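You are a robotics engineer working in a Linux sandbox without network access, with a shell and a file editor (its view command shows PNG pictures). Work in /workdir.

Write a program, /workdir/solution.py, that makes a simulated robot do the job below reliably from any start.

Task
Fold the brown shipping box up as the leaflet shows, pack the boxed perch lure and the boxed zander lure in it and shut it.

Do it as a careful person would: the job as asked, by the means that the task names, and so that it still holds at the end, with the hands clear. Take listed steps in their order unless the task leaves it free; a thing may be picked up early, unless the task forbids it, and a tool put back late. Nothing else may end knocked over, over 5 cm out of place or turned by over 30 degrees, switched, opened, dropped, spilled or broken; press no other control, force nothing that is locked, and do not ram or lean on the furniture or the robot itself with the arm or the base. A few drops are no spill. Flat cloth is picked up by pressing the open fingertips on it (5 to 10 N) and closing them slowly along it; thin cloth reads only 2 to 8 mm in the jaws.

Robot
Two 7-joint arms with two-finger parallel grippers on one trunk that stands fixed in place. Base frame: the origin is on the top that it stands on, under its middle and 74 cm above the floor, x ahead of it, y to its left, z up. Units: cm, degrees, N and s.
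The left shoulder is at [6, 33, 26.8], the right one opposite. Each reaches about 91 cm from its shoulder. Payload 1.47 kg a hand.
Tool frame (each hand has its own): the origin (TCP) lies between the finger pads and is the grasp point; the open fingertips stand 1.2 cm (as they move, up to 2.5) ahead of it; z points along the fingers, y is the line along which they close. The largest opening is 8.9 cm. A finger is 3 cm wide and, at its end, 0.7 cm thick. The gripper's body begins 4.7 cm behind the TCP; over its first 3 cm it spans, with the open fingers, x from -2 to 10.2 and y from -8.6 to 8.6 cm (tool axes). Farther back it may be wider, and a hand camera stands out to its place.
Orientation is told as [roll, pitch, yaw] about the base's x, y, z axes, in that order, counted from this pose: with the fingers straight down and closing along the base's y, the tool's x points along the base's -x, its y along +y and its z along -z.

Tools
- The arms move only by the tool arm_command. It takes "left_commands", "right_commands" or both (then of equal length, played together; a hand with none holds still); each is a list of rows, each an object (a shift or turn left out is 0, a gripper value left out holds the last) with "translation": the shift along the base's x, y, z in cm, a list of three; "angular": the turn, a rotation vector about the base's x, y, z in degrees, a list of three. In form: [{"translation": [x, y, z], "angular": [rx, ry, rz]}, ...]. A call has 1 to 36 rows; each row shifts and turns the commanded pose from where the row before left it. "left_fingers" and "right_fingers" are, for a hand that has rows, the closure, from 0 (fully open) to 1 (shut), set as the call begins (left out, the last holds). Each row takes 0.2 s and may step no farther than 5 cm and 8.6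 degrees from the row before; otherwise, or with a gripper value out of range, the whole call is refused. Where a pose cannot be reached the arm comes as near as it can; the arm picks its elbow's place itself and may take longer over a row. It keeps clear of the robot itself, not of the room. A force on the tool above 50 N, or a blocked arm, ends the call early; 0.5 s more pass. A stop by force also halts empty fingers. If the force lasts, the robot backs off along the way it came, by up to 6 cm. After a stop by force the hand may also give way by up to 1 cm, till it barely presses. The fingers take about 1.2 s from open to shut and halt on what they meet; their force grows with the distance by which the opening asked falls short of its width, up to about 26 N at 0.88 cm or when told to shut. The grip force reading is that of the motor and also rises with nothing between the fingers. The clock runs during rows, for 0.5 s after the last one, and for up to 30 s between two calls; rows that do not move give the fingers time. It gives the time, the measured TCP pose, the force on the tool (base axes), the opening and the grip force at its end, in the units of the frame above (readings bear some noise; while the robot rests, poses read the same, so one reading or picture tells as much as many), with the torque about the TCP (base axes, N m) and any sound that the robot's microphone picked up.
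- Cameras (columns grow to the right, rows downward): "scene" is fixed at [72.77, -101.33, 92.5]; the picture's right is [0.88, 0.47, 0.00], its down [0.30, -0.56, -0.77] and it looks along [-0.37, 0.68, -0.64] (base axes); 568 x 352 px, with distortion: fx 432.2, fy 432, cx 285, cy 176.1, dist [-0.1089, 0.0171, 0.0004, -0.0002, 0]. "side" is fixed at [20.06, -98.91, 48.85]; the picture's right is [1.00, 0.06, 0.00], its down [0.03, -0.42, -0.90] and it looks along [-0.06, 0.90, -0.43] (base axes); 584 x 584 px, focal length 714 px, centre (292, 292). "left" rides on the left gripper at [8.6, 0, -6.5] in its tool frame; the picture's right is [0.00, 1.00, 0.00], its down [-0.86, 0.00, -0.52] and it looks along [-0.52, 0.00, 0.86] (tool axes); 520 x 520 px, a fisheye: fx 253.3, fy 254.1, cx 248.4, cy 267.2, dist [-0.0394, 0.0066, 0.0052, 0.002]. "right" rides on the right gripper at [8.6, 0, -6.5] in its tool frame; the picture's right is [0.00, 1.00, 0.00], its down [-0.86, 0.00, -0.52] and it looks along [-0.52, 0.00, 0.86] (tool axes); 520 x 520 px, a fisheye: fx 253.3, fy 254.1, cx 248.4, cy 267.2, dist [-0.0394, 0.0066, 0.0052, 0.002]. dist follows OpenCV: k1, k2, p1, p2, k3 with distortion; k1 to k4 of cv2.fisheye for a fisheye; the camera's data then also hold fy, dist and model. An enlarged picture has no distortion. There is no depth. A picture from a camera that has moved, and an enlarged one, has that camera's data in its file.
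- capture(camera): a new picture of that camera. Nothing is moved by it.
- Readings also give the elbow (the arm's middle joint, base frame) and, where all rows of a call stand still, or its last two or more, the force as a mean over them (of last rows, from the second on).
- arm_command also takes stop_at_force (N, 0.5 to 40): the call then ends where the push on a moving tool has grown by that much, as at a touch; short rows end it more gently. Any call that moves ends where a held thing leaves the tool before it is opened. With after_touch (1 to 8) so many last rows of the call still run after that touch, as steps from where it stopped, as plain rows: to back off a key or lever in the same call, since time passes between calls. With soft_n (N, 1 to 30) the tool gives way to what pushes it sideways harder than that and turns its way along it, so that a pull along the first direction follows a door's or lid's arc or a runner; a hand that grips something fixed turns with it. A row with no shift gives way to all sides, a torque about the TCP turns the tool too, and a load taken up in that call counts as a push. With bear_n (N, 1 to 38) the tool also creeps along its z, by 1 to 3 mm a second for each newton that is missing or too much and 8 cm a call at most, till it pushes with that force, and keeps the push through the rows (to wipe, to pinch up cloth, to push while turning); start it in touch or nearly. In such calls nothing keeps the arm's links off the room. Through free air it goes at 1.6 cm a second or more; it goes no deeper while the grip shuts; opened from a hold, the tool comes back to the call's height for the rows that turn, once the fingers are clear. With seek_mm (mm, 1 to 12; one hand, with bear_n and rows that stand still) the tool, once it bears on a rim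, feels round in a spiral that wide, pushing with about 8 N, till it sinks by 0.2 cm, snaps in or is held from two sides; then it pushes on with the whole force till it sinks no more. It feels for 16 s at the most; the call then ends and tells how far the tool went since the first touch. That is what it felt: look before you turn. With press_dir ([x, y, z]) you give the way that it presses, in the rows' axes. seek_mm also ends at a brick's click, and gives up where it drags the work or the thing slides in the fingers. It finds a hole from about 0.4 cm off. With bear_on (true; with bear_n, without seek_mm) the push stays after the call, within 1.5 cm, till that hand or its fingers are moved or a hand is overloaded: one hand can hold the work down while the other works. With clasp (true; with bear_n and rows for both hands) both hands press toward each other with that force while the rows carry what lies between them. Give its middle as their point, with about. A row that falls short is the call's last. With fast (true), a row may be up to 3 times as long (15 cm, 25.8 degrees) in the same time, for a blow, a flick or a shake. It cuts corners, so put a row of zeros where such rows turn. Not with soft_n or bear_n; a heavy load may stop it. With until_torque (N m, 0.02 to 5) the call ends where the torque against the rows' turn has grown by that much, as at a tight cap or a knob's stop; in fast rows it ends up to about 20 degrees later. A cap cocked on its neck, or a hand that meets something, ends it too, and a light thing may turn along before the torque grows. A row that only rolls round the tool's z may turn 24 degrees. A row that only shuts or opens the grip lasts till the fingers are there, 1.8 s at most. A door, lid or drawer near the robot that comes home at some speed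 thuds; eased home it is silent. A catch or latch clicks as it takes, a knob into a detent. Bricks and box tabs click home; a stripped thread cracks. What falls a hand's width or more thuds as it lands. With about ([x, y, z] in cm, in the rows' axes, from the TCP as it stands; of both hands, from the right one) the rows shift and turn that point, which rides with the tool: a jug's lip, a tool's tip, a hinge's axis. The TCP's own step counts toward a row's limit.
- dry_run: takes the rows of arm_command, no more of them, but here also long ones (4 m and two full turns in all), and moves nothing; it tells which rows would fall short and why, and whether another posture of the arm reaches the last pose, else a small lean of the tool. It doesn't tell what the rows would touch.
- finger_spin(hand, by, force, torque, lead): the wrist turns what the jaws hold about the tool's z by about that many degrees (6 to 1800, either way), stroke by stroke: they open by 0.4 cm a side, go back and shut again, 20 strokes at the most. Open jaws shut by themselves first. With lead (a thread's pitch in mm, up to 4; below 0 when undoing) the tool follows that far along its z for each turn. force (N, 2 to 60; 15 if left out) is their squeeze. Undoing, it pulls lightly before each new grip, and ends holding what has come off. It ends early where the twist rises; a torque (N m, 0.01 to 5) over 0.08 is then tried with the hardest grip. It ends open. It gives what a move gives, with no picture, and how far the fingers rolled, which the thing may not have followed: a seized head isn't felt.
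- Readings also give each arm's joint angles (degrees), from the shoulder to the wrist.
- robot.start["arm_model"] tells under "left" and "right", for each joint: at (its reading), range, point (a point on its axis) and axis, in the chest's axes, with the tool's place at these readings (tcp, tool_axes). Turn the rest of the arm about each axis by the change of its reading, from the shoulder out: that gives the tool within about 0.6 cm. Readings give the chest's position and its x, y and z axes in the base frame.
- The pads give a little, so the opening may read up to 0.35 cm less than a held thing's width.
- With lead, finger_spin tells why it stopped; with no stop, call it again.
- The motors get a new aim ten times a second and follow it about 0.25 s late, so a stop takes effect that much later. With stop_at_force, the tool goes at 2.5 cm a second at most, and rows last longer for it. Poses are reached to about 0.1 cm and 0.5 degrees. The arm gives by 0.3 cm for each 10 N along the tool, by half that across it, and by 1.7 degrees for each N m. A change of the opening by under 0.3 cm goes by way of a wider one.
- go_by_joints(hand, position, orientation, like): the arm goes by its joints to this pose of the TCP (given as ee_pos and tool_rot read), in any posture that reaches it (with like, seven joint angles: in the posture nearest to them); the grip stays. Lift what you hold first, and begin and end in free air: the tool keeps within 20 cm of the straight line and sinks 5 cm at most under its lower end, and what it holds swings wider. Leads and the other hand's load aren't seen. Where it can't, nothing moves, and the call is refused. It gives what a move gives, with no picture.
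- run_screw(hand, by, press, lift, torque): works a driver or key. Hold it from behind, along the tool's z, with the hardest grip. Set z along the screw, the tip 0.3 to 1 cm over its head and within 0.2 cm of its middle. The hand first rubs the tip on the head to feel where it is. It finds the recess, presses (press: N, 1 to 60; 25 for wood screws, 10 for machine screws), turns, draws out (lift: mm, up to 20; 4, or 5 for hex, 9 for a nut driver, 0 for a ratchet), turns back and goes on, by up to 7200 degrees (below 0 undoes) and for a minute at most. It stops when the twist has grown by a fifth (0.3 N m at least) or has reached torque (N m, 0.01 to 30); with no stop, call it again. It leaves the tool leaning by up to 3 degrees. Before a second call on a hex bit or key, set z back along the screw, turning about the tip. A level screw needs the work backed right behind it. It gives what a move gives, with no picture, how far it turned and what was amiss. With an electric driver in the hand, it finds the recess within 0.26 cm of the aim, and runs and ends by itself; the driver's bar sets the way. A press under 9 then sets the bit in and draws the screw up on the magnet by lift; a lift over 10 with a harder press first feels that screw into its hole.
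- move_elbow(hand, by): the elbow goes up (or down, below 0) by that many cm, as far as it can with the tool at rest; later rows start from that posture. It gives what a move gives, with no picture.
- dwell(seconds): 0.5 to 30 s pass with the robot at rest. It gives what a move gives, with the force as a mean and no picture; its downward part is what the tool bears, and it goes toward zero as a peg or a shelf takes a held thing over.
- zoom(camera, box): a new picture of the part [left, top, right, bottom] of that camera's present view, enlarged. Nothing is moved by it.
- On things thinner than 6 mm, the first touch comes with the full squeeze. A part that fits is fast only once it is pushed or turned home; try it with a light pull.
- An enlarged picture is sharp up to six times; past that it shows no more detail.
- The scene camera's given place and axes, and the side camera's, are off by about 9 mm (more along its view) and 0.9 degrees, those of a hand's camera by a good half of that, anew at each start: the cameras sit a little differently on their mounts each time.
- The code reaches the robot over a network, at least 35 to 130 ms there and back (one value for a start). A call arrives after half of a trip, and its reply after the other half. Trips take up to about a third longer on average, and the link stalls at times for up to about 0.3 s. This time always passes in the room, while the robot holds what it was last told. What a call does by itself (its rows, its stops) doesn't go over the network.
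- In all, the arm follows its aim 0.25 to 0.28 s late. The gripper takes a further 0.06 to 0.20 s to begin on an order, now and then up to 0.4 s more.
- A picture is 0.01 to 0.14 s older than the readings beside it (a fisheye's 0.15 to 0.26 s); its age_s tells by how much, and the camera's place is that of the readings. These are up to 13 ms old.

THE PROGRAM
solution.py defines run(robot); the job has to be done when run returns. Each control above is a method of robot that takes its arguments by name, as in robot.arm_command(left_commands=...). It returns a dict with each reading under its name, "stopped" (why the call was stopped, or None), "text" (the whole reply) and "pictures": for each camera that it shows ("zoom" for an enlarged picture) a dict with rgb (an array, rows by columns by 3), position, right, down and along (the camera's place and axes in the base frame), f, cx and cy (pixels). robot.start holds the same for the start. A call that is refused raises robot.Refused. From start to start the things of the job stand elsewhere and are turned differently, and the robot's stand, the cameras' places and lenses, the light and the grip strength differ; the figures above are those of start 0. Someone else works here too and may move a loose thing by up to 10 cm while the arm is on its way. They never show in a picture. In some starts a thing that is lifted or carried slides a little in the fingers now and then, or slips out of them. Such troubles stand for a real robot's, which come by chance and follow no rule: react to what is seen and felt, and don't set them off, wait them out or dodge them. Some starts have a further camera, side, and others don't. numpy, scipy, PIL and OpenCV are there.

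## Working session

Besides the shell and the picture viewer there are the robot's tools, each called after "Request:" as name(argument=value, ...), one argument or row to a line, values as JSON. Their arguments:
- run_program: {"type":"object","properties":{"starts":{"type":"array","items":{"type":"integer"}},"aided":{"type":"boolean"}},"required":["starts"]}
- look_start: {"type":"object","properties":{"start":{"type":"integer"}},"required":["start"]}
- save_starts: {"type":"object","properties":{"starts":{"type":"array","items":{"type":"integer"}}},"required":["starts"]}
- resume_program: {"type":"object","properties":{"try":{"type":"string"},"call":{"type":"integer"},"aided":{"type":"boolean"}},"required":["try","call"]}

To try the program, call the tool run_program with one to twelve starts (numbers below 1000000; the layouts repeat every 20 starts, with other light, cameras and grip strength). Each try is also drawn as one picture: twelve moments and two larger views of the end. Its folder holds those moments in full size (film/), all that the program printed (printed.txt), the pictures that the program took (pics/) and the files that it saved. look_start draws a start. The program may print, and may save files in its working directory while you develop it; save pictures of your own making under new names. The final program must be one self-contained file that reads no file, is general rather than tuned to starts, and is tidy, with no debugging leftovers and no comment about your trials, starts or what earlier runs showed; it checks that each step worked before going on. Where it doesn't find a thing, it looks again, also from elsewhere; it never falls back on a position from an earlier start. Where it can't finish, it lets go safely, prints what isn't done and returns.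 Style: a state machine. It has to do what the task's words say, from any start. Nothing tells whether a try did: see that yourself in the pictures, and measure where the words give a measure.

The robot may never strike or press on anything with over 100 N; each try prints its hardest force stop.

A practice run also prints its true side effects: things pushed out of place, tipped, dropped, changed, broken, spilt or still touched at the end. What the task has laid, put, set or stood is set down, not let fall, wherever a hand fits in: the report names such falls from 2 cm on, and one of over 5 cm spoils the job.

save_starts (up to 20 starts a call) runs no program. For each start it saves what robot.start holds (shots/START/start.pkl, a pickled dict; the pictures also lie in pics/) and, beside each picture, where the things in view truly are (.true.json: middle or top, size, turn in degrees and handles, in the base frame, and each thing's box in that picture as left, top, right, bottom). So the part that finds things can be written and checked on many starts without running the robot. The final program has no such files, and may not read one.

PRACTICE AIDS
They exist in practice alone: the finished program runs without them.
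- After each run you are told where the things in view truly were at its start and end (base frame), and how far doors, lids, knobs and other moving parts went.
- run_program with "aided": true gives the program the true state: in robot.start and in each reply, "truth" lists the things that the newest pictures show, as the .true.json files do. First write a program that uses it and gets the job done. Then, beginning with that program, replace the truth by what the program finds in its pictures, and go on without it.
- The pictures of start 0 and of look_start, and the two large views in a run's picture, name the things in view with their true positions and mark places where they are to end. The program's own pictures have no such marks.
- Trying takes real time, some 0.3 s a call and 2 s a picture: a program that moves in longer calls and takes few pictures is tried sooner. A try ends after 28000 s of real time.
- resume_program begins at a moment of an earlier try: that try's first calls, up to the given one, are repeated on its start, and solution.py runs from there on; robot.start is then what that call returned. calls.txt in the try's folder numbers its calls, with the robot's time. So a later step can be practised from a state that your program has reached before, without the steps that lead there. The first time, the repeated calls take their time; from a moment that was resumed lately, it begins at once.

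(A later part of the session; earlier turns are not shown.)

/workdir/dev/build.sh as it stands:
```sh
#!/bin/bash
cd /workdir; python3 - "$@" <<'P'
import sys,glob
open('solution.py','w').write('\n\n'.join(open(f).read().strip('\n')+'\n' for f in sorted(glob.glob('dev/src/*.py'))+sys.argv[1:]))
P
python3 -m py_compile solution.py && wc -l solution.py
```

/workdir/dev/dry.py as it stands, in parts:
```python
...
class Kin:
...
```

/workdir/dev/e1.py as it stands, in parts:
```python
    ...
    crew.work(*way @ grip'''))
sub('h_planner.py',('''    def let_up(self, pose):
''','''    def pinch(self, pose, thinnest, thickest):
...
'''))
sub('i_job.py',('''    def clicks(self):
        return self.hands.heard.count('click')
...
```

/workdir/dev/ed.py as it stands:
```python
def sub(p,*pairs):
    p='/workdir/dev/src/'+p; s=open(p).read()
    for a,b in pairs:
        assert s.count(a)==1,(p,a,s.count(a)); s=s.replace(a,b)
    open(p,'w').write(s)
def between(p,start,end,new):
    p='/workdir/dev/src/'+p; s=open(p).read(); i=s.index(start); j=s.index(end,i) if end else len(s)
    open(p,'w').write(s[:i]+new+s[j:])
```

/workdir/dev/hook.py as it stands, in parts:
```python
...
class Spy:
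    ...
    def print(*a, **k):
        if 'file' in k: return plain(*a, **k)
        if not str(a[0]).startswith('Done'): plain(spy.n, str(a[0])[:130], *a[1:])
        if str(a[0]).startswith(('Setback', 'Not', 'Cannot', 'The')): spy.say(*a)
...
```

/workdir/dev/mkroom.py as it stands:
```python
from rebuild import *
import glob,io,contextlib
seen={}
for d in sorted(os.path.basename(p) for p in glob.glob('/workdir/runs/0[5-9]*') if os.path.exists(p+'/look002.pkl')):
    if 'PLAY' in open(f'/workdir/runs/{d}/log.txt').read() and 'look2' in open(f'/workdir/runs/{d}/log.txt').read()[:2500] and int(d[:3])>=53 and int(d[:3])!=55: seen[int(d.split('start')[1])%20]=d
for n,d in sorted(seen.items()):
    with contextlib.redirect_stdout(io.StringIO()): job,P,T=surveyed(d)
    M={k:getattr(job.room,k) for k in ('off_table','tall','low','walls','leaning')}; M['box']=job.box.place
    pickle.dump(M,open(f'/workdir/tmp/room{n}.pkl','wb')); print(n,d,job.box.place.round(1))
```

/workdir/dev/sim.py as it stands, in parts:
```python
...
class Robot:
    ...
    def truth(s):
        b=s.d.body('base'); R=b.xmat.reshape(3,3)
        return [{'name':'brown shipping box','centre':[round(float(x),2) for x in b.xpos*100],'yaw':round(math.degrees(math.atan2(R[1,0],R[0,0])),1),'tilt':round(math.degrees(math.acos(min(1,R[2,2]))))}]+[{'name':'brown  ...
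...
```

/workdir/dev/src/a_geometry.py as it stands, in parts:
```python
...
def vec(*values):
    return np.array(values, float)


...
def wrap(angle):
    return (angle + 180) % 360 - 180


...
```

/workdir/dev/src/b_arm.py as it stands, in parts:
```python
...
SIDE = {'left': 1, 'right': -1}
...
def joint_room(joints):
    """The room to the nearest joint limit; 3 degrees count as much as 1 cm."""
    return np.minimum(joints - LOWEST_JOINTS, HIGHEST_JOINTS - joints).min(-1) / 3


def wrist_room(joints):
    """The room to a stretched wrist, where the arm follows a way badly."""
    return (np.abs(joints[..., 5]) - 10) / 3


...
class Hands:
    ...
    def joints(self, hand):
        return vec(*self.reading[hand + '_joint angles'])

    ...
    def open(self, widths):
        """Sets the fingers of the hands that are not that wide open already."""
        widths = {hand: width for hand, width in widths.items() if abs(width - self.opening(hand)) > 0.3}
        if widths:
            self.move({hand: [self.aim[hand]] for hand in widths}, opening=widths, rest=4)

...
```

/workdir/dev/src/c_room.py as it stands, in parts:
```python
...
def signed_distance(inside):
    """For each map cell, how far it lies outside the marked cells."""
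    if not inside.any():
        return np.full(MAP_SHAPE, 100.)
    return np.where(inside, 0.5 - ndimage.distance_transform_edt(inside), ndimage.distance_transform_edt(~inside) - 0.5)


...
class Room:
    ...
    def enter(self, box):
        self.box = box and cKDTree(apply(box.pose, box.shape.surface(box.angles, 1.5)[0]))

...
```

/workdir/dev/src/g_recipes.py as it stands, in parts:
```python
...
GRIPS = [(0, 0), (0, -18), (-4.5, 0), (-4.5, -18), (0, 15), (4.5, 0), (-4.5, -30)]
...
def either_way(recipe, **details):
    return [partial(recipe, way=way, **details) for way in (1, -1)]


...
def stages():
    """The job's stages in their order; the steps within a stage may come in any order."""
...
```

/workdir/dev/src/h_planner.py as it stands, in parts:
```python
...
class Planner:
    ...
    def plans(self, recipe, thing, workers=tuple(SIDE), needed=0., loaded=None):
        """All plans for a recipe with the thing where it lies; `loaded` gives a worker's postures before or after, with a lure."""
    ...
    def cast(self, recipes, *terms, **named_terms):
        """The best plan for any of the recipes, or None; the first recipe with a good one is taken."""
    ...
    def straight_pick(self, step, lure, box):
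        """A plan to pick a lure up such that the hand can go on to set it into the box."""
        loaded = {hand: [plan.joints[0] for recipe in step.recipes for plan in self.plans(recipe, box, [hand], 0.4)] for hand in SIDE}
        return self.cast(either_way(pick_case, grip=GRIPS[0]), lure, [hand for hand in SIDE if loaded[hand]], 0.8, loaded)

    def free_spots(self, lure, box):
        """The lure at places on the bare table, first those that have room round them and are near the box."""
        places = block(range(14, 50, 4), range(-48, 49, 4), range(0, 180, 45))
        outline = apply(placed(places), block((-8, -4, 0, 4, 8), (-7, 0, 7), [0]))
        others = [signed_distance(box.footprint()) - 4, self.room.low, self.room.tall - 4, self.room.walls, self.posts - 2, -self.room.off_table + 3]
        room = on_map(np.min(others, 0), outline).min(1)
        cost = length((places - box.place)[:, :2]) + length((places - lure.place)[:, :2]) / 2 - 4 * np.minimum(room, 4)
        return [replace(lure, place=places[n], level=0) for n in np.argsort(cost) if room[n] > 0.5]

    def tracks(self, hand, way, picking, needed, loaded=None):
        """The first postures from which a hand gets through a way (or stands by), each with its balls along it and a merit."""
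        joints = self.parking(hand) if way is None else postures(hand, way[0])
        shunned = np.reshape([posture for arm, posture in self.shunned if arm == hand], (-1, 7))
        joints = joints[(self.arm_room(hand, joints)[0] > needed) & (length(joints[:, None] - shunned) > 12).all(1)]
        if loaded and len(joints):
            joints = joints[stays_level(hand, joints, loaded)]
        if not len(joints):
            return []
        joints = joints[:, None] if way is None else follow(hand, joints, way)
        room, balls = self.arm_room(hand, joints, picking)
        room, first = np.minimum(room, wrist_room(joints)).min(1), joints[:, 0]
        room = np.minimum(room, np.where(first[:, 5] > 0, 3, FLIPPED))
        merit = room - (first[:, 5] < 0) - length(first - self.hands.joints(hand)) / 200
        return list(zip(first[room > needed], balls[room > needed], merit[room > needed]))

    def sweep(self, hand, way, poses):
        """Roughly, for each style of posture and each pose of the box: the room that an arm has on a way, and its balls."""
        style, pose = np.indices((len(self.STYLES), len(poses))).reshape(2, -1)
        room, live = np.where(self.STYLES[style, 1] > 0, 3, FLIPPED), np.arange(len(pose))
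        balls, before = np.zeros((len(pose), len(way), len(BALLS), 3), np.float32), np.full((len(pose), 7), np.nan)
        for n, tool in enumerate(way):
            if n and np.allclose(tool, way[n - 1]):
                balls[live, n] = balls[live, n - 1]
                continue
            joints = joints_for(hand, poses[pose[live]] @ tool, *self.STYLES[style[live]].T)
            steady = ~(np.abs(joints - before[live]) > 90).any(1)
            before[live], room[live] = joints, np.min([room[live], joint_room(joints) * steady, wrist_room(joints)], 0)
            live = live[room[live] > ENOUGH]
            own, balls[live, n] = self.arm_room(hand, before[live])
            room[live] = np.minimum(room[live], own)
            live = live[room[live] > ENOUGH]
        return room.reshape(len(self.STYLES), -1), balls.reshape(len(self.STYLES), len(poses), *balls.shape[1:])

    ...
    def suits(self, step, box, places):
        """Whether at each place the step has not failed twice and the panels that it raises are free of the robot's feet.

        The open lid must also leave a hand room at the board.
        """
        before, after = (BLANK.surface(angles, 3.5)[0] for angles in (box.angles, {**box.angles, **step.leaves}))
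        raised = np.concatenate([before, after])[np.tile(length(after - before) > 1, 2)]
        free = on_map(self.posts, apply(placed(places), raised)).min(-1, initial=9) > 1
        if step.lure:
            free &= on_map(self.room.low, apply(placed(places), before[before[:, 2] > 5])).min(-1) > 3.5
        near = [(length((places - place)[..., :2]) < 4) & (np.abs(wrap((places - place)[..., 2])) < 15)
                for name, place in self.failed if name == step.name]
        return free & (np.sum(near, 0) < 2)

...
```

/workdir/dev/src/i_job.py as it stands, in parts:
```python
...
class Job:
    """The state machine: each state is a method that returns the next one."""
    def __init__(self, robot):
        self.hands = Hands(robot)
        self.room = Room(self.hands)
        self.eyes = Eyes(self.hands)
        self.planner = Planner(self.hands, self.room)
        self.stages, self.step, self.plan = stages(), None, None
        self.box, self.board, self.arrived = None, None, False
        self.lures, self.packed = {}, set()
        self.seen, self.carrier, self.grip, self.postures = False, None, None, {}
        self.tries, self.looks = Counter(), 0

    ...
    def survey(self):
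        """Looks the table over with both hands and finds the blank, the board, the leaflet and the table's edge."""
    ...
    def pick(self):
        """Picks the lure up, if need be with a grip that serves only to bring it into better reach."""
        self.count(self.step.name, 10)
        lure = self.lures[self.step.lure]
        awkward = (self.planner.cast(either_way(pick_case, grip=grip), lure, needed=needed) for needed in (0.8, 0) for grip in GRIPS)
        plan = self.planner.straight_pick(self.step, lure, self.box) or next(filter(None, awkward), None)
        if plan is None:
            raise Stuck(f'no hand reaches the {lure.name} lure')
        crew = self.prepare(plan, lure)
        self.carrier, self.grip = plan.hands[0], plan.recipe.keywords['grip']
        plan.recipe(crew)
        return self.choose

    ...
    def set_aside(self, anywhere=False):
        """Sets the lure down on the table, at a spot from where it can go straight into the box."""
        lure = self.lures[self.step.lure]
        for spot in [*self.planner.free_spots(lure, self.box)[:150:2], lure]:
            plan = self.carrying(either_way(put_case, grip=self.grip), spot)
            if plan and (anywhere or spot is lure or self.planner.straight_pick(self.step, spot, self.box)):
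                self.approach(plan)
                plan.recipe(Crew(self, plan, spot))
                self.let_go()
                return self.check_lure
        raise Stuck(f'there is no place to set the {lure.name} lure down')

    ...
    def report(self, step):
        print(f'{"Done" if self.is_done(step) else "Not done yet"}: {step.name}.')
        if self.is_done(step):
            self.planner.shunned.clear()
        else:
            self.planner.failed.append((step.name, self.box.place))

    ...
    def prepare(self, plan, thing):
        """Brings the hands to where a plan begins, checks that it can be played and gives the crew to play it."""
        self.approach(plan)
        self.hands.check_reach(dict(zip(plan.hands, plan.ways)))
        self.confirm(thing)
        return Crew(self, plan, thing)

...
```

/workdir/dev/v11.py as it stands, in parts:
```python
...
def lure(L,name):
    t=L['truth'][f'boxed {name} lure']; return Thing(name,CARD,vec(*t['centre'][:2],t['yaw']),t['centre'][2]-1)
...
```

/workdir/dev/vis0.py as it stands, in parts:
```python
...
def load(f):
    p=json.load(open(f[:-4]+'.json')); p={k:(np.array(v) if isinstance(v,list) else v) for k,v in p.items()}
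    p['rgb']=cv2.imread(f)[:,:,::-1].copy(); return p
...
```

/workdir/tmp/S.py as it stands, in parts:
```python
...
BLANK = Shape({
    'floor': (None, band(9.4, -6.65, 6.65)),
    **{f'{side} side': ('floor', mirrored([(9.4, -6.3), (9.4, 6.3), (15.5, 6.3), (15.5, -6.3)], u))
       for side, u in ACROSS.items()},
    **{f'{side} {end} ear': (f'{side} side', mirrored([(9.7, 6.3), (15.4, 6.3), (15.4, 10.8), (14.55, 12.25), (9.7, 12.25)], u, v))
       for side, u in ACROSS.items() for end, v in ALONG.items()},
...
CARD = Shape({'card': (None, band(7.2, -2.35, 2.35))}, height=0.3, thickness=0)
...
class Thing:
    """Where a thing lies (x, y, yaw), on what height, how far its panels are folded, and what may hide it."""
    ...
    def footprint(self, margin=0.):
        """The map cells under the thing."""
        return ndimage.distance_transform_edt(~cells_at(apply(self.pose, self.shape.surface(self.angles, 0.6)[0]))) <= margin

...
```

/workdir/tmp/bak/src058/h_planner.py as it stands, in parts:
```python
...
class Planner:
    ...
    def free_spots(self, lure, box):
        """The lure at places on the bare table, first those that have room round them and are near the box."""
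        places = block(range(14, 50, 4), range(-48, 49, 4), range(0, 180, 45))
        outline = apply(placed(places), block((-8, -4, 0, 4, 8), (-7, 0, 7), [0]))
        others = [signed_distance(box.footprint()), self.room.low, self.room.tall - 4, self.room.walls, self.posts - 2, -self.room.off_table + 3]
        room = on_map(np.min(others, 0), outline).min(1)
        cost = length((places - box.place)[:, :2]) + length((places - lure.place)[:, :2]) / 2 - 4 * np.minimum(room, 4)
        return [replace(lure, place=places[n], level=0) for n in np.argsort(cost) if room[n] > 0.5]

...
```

```bash
cd /workdir/dev; sed -i "s/if 'PLAY' in open(f'\/workdir\/runs\/{d}\/log.txt').read() and 'look2'/if 'look2'/" mkroom.py; python3 mkroom.py | tr '\n' ';'; (python3 dry.py 5 13 16 2 3 7 0 9 4 6 > ../tmp/dA.txt 2>&1 &); (python3 dry.py 14 18 10 19 1 17 15 8 11 12 > ../tmp/dB.txt 2>&1 &) ; sleep 420; cat ../tmp/dA.txt ../tmp/dB.txt | grep -v "^ *{}" | cut -c1-520
```

```text
0 056_start20 [ 17.7 -16.6 179.9];1 058_start21 [24.8 -8.4 79.7];2 058_start22 [ 21.5  -2.6 113.3];3 056_start23 [ 23.5 -15.1 160. ];5 058_start25 [  9.2 -15.2 356.4];7 056_start27 [20.6 -6.2 73.6];9 056_start29 [ 32.   -8.4 126.1];10 058_start30 [ 8.2 15.4 91.9];13 056_start33 [ 12.  -18.   13.7];14 056_start34 [ 18.1  15.4 145.9];15 054_start15 [33.  11.2 94.9];16 056_start36 [ 16.6 -14.  339.3];17 054_start17 [ 18.7   3.9 139.9];18 056_start38 [  3.7  13.6 173.2];5 cpu 69s robot 1050s calls 384 pics 109 rs:l! SLIDE:r!(21,6,86) ls:r SLIDE:r(27,15,156) lfei:l lbei:r! SLIDE:r(27,3,-14) rfei:r! rbei:l! SLIDE:r(24,3,146) fw:l SLIDE:l!(18,24,-124) rw:r lw:l SLIDE:l!(36,21,146) f:r SLIDE:l(30,3,176) bw:r pick:r! pl:r! pick:r! zl:r! l:r <<The box is folded, packed and shut.>> 
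   SHORT right [-170.6  -13.4   74.8  156.1 -153.6  -30.2  139.5] [-178.7  -11.7   83.4  156.1 -154.3  -27.6  140.5] [ 0.  0. -1.] [0. 0. 0.] 8 9
13 cpu 84s robot 1168s calls 429 pics 131 DRAG:l(18,-6,14) DRAG:l(21,0,14) rs:l SLIDE:l!(30,18,104) ls:r lbei:r SLIDE:l(30,15,164) lfei:l SLIDE:l!(24,3,-16) rbei:l! rfei:r! SLIDE:r(30,6,154) fw:l SLIDE:l!(15,18,-116) lw:l SLIDE:l!(18,18,-106) rw:r SLIDE:l!(36,21,154) f:r SLIDE:l(24,0,-6) bw:l pick:r! pl:r! pick:r! <<Setback: the right arm cannot go there.>> pick:r! zl:r! SLIDE:r(27,-6,-176) l:r <<The box is folded, packed and shut.>> 
   SHORT left [  4.2   9.2  71.1 142.5  -1.   23.2 -35.7] [180. 180. 180. 180. 180. 180. 180.] [0.2 0.6 2.4] [ 0. -0.  0.] 3 5
16 cpu 69s robot 1106s calls 403 pics 118 rs:r! <<Setback: the left arm cannot go there.>> <<Not done yet: raise the right side.>> rs:r! SLIDE:r!(18,3,99) ls:r rfei:l! lfei:r! SLIDE:l(24,9,169) lbei:r!! SLIDE:l(21,-6,19) rbei:l! fw:r! SLIDE:r(12,15,-71) f:l SLIDE:r(27,15,169) SLIDE:l(12,-15,-101) rw:r SLIDE:l(30,18,149) lw:r SLIDE:l(27,-3,179) bw:r pick:r pl:r pick:r zl:r l:r <<The box is folded, packed and shut.>> 
     {'mutual': (-1.3, 'raise the right side', False)}
2 cpu 47s robot 966s calls 345 pics 105 ls:r SLIDE:l(33,-9,113) rs:l rfei:l lfei:r SLIDE:l(33,3,-107) rbei:r SLIDE:l(39,-6,173) lbei:r fw:l f:r lw:r SLIDE:r(39,-15,13) rw:l SLIDE:r(33,-9,3) bw:l pick(-4.5,-18):r ASIDE[30, -32, 180] pick:r! pl:r pick:r zl:r l:l <<The box is folded, packed and shut.>> 
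3 cpu 48s robot 1101s calls 418 pics 121 ls:r SLIDE:l(30,-9,-70) rs:r lbei:l rbei:r SLIDE:r(33,-9,100) rfei:l lfei:r SLIDE:r(33,-18,20) fw:r rw:l SLIDE:r(33,3,-180) lw:r f:r bw:r SLIDE:l(30,-6,-180) pick(0,-18):l ASIDE[27, 36, 164] pick(0,-18):l ASIDE[27, 36, 164] pick(0,-18):l ASIDE[27, 36, 164] pick(0,-18):l ASIDE[27, 36, 164] pick(0,-18):l ASIDE[27, 36, 164] pick(0,-18):l ASIDE[27, 36, 164] pick(0,-18):l ASIDE[27, 36, 164] pick(0,-18):l ASIDE[27, 36, 164] pick(0,-18):l ASIDE[27, 36, 164] pick(0,-18):l ASIDE[27, 
7 cpu 56s robot 1098s calls 417 pics 121 rs:l SLIDE:r(33,-9,104) ls:r rfei:l lfei:r SLIDE:r(33,-18,-66) lbei:l rbei:r SLIDE:r(39,-21,-6) fw:r rw:r SLIDE:r(27,0,-126) lw:l f:r SLIDE:l(27,-9,-176) bw:r pick:l! ASIDE[19, 26, -93] pick:l! ASIDE[19, 26, -93] pick:l! ASIDE[19, 26, -93] pick:l! ASIDE[19, 26, -93] pick:l! ASIDE[19, 26, -93] pick:l! ASIDE[19, 26, -93] pick:l! ASIDE[19, 26, -93] pick:l! ASIDE[19, 26, -93] pick:l! ASIDE[19, 26, -93] pick:l! ASIDE[19, 26, -93] <<Cannot go on: too many tries to pack the perch l
14 cpu 67s robot 1072s calls 389 pics 121 DRAG:r(27,3,146) ls:r SLIDE:l(27,-9,116) rs:l rfei:l SLIDE:r(27,0,136) lfei:r SLIDE:r(24,9,-114) rbei:r SLIDE:r(24,3,-124) lbei:l SLIDE:l(24,3,146) fw:l SLIDE:r(27,15,-174) lw:r SLIDE:r(27,-6,-14) rw:l SLIDE:l(27,-9,-164) f:r SLIDE:l(27,9,-4) bw:l pick:l! pl:l! pick:l! zl:l! l:l <<The box is folded, packed and shut.>> 
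18 cpu 66s robot 1099s calls 400 pics 125 DRAG:l!(15,9,173) DRAG:r(24,3,173) ls:r SLIDE:l(24,-6,93) rs:l rfei:l SLIDE:r(24,0,103) lfei:r SLIDE:l(21,-9,-67) lbei:l rbei:r! SLIDE:l(24,0,-7) fw:r! rw:l SLIDE:r(18,15,-127) SLIDE:r(18,18,-157) lw:l f:r! SLIDE:r(24,0,-177) bw:r pick:l! pl:l! pick:l! zl:l! SLIDE:l!(18,15,-67) SLIDE:r(24,9,-7) l:l <<The box is folded, packed and shut.>> 
10 cpu 72s robot 1133s calls 416 pics 133 DRAG:l!(21,12,92) DRAG:r(24,12,92) ls:r SLIDE:l(24,12,72) rs:l SLIDE:r(24,9,82) lfei:r SLIDE:r(21,-9,-38) SLIDE:l(21,-9,-68) lbei:l SLIDE:l(24,3,52) rfei:l SLIDE:l(24,3,-8) rbei:l! fw:r!! rw:l SLIDE:r(18,15,-128) SLIDE:r(21,12,-158) lw:l f:r! SLIDE:r(24,0,-178) bw:r pick:l! pl:l! pick:l! zl:l! SLIDE:r(18,15,-118) SLIDE:r(24,9,-8) l:l <<The box is folded, packed and shut.>> 
19 cpu 43s robot 935s calls 335 pics 97 DRAG:r(27,9,70) rs:l ls:r lfei:r SLIDE:r(30,3,0) rfei:r rbei:l SLIDE:l(33,-6,-180) lbei:r fw:l lw:r f:r SLIDE:l(33,-6,0) rw:l bw:l pick:l! pl:l! pick:l! zl:l! l:l <<The box is folded, packed and shut.>> 
1 cpu 37s robot 923s calls 321 pics 101 DRAG:r(36,-15,80) ls:r rs:l rbei:l SLIDE:l(36,-15,100) rfei:l lfei:r SLIDE:l(42,-15,160) lbei:r fw:l lw:r f:r SLIDE:l(30,-15,-140) rw:r SLIDE:l(42,-6,160) bw:r pick:r pl:r pick:r zl:r l:r <<The box is folded, packed and shut.>> 
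   SHORT left [-33.6   8.5  76.6 138.3 -12.9  40.4  -7.4] [180. 180. 180. 180. 180. 180. 180.] [0.  0.  2.5] [0. 0. 0.] 3 5
17 cpu 67s robot 974s calls 346 pics 106 DRAG:r(30,-3,140) ls:r SLIDE:r(39,3,130) rs:l rfei:l lfei:l SLIDE:l(39,-6,-150) lbei:r rbei:r <<Setback: the left arm cannot go there.>> <<Not done yet: fold the right back ear in.>> rbei:r fw:l SLIDE:l(18,-9,-90) rw:r lw:l f:r SLIDE:l(36,-3,10) bw:l pick:l pl:l pick:l! zl:l! l:l <<The box is folded, packed and shut.>> 
```

```bash
cd /workdir/dev; sleep 45; cat ../tmp/dA.txt ../tmp/dB.txt | grep -v "^ *{}" | grep -E "^(0|9|4|6|15|8|11|12) " | cut -c1-420; cat > g3.py <<'E'
from dry import *
import dry as D
def probe(n,place):
    R=Kin(n); job=R.job=Job(R); M=pickle.load(open(f'/workdir/tmp/room{n}.pkl','rb')); T=survey.truth(n)
    for k in ('off_table','tall','low','walls','leaning'): setattr(job.room,k,M[k])
    box=job.box=Thing('box',BLANK,vec(*place),angles={k:v for stage in stages()[:5] for st in stage for k,v in st.leaves.items()}); job.room.enter(box)
    t=T['boxed perch lure']; lure=Thing('perch',CARD,vec(*t['centre'][:2],t['yaw']),.9); P=job.planner; step=job.stages[5][0]
    print(n,lure.place,T['boxed zander lure']['centre'])
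    for g in GRIPS:
        print('  grip',g,[(p.hands[0],int(np.sign(p.joints[0][5])),round(p.score,1)) for h in SIDE if (p:=P.cast(either_way(pick_case,grip=g),lure,[h]))])
    print('  put',[(p.hands[0],int(np.sign(p.joints[0][5])),round(p.score,1)) for h in SIDE if (p:=P.cast(step.recipes,box,[h]))])
    spots=P.free_spots(lure,box); print('  spots',len(spots))
    for s in spots[:150:6]:
        print('    ',s.place,[(p.hands[0][0],int(np.sign(p.joints[0][5])),round(p.score,1)) for h in SIDE if (p:=P.cast(either_way(pick_case,grip=GRIPS[0]),s,[h]))],bool(P.straight_pick(step,s,box)))
probe(3,(30,-6,-180)); probe(7,(27,-9,-176))
E
python3 g3.py
```

```text
0 cpu 47s robot 965s calls 342 pics 105 DRAG:l(30,-18,180) ls:r SLIDE:l(30,-9,-70) rs:r lbei:l rbei:r SLIDE:l(33,-6,110) lfei:r rfei:l SLIDE:r(33,-18,20) fw:r rw:l SLIDE:l(33,3,180) lw:r f:r bw:r pick:r pl:r pick:r zl:r SLIDE:r(30,0,180) l:r <<The box is folded, packed and shut.>> 
9 cpu 41s robot 899s calls 318 pics 97 ls:r SLIDE:r(39,-12,116) rs:l rfei:l lfei:r SLIDE:l(45,-15,-164) rbei:r lbei:r fw:l SLIDE:l(30,-3,-134) f:r rw:r lw:l SLIDE:l(39,-3,166) bw:r pick:r pl:r pick:r zl:r l:r <<The box is folded, packed and shut.>> 
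15 cpu 70s robot 865s calls 309 pics 93 rs:l ls:r lfei:r SLIDE:r(42,3,-35) lbei:l rfei:r rbei:l fw:r SLIDE:r(30,3,-45) rw:r lw:l f:l SLIDE:r(27,9,-5) bw:l pick:l pl:l pick:l! zl:l! l:l <<The box is folded, packed and shut.>> 
8 cpu 46s robot 935s calls 328 pics 101 DRAG:l(27,-6,176) ls:r SLIDE:l(33,-9,106) rs:l rfei:l lfei:r SLIDE:l(30,6,-114) lbei:l rbei:r SLIDE:l(33,-21,16) fw:r rw:l f:l SLIDE:l(33,6,176) lw:r bw:r pick:r pl:r pick:l! zl:l! l:r <<The box is folded, packed and shut.>> 
3 [ 27.2  36.1 164. ] [24.8, 27.9, 1.9]
  grip (0, 0) [('left', -1, np.float64(3.3))]
  grip (0, -18) [('left', 1, np.float64(6.4))]
  grip (-4.5, 0) [('left', -1, np.float64(3.7))]
  grip (-4.5, -18) [('left', 1, np.float64(7.8))]
  grip (0, 15) [('left', 1, np.float64(4.8))]
  grip (4.5, 0) [('left', -1, np.float64(4.2))]
  grip (-4.5, -30) [('left', 1, np.float64(7.6))]
  put [('left', 1, np.float64(6.4)), ('right', 1, np.float64(7.6))]
  spots 38
     [ 30. -44.   0.] [('r', 1, np.float64(5.6))] True
     [ 34. -40.   0.] [('r', 1, np.float64(6.9))] True
     [ 26. -48.  45.] [('r', -1, np.float64(4.8))] True
     [ 30. -44. 135.] [('r', 1, np.float64(5.5))] True
     [ 22. -48.   0.] [('r', -1, np.float64(4.7))] True
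     [ 34. -48.  90.] [('r', 1, np.float64(7.9))] True
     [ 18. -48.  90.] [('r', -1, np.float64(4.6))] True
7 [ 19.2  26.2 -93. ] [27.8, 25.8, 1.9]
  grip (0, 0) [('left', -1, np.float64(3.7))]
  grip (0, -18) [('left', -1, np.float64(3.8)), ('right', 1, np.float64(6.0))]
  grip (-4.5, 0) [('left', -1, np.float64(3.1)), ('right', 1, np.float64(6.0))]
  grip (-4.5, -18) [('left', -1, np.float64(3.3)), ('right', 1, np.float64(6.2))]
  grip (0, 15) [('left', -1, np.float64(3.9)), ('right', 1, np.float64(3.3))]
  grip (4.5, 0) [('left', -1, np.float64(3.5)), ('right', 1, np.float64(2.3))]
  grip (-4.5, -30) [('left', 1, np.float64(5.0)), ('right', -1, np.float64(3.9))]
  put [('left', 1, np.float64(6.4)), ('right', 1, np.float64(5.4))]
  spots 34
     [ 26. -48.   0.] [('r', -1, np.float64(4.7))] True
     [ 34. -48.  90.] [('r', 1, np.float64(7.9))] True
     [ 34. -48.  45.] [('r', 1, np.float64(7.9))] True
     [ 18. -48. 135.] [('r', -1, np.float64(4.1))] True
     [ 18. -48.  45.] [('r', -1, np.float64(4.7))] True
     [ 14. -48.  45.] [('r', -1, np.float64(4.6))] True
```

```bash
cd /workdir/dev; pkill -f dry.py; cat > /tmp/e.py <<'E'
from ed import *
sub('h_planner.py', ("others = [signed_distance(box.footprint()) - 4, self.room.low","others = [signed_distance(box.footprint()), self.room.low"),
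('''    def free_spots(self, lure, box):''','''    def awkward_pick(self, step, lure, box):
        """A plan to pick a lure up by any grip and a spot to set it down on, from where it can go straight into the box."""
        spots = list(itertools.islice((spot for spot in self.free_spots(lure, box)[:200] if self.straight_pick(step, spot, box)), 25))
        for needed, grip, hand in itertools.product((0.8, 0), GRIPS, SIDE):
            picks = either_way(pick_case, grip=grip)
            for spot in spots if self.cast(picks, lure, [hand], needed) else ():
                puts = [plan.joints[0] for recipe in either_way(put_case, grip=grip) for plan in self.plans(recipe, spot, [hand], needed + 0.2)]
                plan = puts and self.cast(picks, lure, [hand], needed, {hand: puts})
                if plan:
                    return plan, spot
        return None, None

    def free_spots(self, lure, box):'''),
("np.minimum(room, wrist_room(joints)).min(1)","np.minimum(room, steadiness(joints)).min(1)"),
("joint_room(joints) * steady, wrist_room(joints)]","joint_room(joints) * steady, steadiness(joints)]"))
sub('b_arm.py', ('''def wrist_room(joints):
    """The room to a stretched wrist, where the arm follows a way badly."""
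    return (np.abs(joints[..., 5]) - 10) / 3
''','''def steadiness(joints):
    """The room to a stretched wrist or shoulder, where the arm follows a way badly."""
    return np.minimum(np.abs(joints[..., 5]) - 10, np.hypot(joints[..., 1], np.abs(joints[..., 2]) - 90) - 21) / 3
'''))
between('i_job.py',"        awkward = (self.planner.cast(","        crew = self.prepare(plan, lure)",'''        plan, self.spot = self.planner.straight_pick(self.step, lure, self.box), None
        if plan is None:
            plan, self.spot = self.planner.awkward_pick(self.step, lure, self.box)
        if plan is None:
            self.planner.failed += [(self.step.name, self.box.place, 9)] * 2
            return self.choose
''')
sub('i_job.py', ('''self.seen, self.carrier, self.grip, self.postures = False, None, None, {}''','''self.seen, self.carrier, self.grip, self.spot, self.postures = False, None, None, None, {}'''),
("self.planner.failed.append((step.name, self.box.place))","self.planner.failed.append((step.name, self.box.place, 4))"),
("for spot in [*self.planner.free_spots(lure, self.box)[:150:2], lure]:","for spot in filter(None, [self.spot, *self.planner.free_spots(lure, self.box)[:150:2], lure]):"))
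sub('h_planner.py', ('''[..., :2]) < 4) & (np.abs(wrap((places - place)[..., 2])) < 15)
                for name, place in self.failed if name == step.name]''','''[..., :2]) < radius) & (np.abs(wrap((places - place)[..., 2])) < 4 * radius)
                for name, place, radius in self.failed if name == step.name]'''))
E
PYTHONPATH=. python3 /tmp/e.py; ./build.sh dev/hook.py; (python3 dry.py 3 7 2 4 6 11 > ../tmp/dA.txt 2>&1 &); (python3 dry.py 12 13 16 17 > ../tmp/dB.txt 2>&1 &) ; sleep 330; cat ../tmp/dA.txt ../tmp/dB.txt | grep -v "^ *{}" | cut -c1-520
```

```text
2181 solution.py
3 cpu 50s robot 1048s calls 372 pics 113 ls:r SLIDE:l(30,-9,-70) rs:r rbei:r SLIDE:r(33,-9,100) rfei:l lfei:r SLIDE:l(27,-9,-80) lbei:l SLIDE:l(33,-21,30) fw:r rw:l f:l SLIDE:l(18,-15,-120) lw:l SLIDE:l(33,-18,170) bw:r pick(0,-18):l ASIDE[30, 0, 180] pick:l pl:l SLIDE:l(30,-6,-180) pick:r zl:r l:r <<The box is folded, packed and shut.>> 
     {'mutual': (-0.4, 'crease the flap', True)}
7 cpu 45s robot 991s calls 357 pics 109 rs:l SLIDE:r(36,-12,94) ls:r rfei:l lfei:r SLIDE:l(33,-6,-86) lbei:l rbei:r SLIDE:r(39,-24,-6) fw:r f:l rw:l SLIDE:l(21,-18,-96) lw:l SLIDE:l(33,-18,164) bw:r pick:l! ASIDE[30, 4, 180] pick:l pl:l SLIDE:l(33,-9,174) pick:r zl:r l:r <<The box is folded, packed and shut.>> 
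2 cpu 53s robot 998s calls 353 pics 109 ls:r SLIDE:l(36,-6,103) rs:l rfei:l lfei:r SLIDE:l(33,0,-97) rbei:r lbei:l SLIDE:r(39,-21,3) fw:r rw:r f:l SLIDE:r(39,6,173) lw:r SLIDE:l(33,-18,163) bw:r pick(-4.5,-18):l! ASIDE[30, 4, 0] pick:l pl:l SLIDE:l(33,-9,173) pick:r zl:r l:r <<The box is folded, packed and shut.>> 
4 cpu 38s robot 947s calls 334 pics 105 rs:l SLIDE:r(36,-12,99) ls:r rfei:l lfei:r SLIDE:r(33,-27,-71) rbei:r lbei:l SLIDE:r(36,-27,9) fw:r rw:r f:l SLIDE:l(21,-15,-101) lw:l SLIDE:l(33,-18,169) bw:r pick:r pl:r SLIDE:l(30,-6,179) pick:r zl:r l:r <<The box is folded, packed and shut.>> 
6 cpu 48s robot 959s calls 340 pics 105 rs:l SLIDE:r(36,-12,93) ls:r rfei:l lfei:r SLIDE:l(33,-6,-87) lbei:l rbei:r SLIDE:r(39,-21,3) fw:r rw:r f:l SLIDE:r(39,6,173) lw:r SLIDE:l(33,-18,163) bw:r pick:l pl:l SLIDE:l(33,-9,173) pick:r zl:r l:r <<The box is folded, packed and shut.>> 
11 cpu 62s robot 968s calls 342 pics 105 ls:r SLIDE:l(42,-9,49) rs:l lfei:r SLIDE:l(42,3,-41) rbei:l lbei:l SLIDE:l(36,-21,9) rfei:r fw:r rw:r f:l SLIDE:r(42,6,149) lw:r SLIDE:r(33,-6,169) bw:r pick:r pl:r pick:l! ASIDE[42, 12, 90] pick:l zl:l l:r <<The box is folded, packed and shut.>> 
12 cpu 38s robot 932s calls 321 pics 101 rs:l SLIDE:l(45,-12,-162) ls:l rbei:r lbei:r SLIDE:l(42,-6,118) lfei:r rfei:l fw:l lw:r SLIDE:r(36,-21,28) rw:l f:l SLIDE:r(33,-18,168) bw:r pick:l pl:l pick:l zl:l SLIDE:l(39,-9,178) l:r <<The box is folded, packed and shut.>> 
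   SHORT right [-170.6  -13.4   74.8  156.1 -153.6  -30.2  139.5] [-178.7  -11.7   83.4  156.1 -154.3  -27.6  140.5] [ 0.  0. -1.] [0. 0. 0.] 8 9
13 cpu 68s robot 1143s calls 416 pics 127 DRAG:l(18,-6,14) DRAG:l(21,0,14) rs:l SLIDE:l!(30,15,94) ls:r lbei:r SLIDE:l(30,12,144) lfei:l! SLIDE:r(21,3,-6) rbei:l! rfei:r!! SLIDE:r(30,6,154) fw:l SLIDE:r(15,18,-126) lw:l rw:r SLIDE:l!(36,21,144) f:r SLIDE:l(24,0,-6) bw:l pick:r! pl:r! pick:r! <<Setback: the right arm cannot go there.>> pick:r! zl:r! SLIDE:r(27,-6,-176) l:r <<The box is folded, packed and shut.>> 
16 cpu 54s robot 1002s calls 365 pics 109 rs:r! SLIDE:r!(18,3,99) ls:r rfei:l! lfei:r! SLIDE:l(24,9,169) lbei:r!! SLIDE:l!(24,-9,19) rbei:l! fw:r! SLIDE:l(30,18,149) lw:r SLIDE:l(30,21,169) f:r SLIDE:l(12,-15,-91) rw:r SLIDE:r(27,-3,179) bw:r pick:r pl:r pick:r zl:r l:r <<The box is folded, packed and shut.>> 
17 cpu 66s robot 971s calls 345 pics 109 DRAG:r(30,-3,140) ls:r SLIDE:r(39,3,130) rs:l rfei:l lfei:l SLIDE:l(33,3,-100) rbei:r lbei:l SLIDE:r(36,-21,0) fw:r f:l rw:l SLIDE:r(36,18,150) lw:r SLIDE:l(36,6,160) bw:r pick:l pl:l pick:l! zl:l! SLIDE:r(36,3,180) l:r <<The box is folded, packed and shut.>> 
```

```bash
cd /workdir; rm -rf tmp/bak/src059; cp -r dev/src tmp/bak/src059
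```

```text
(no output)
```

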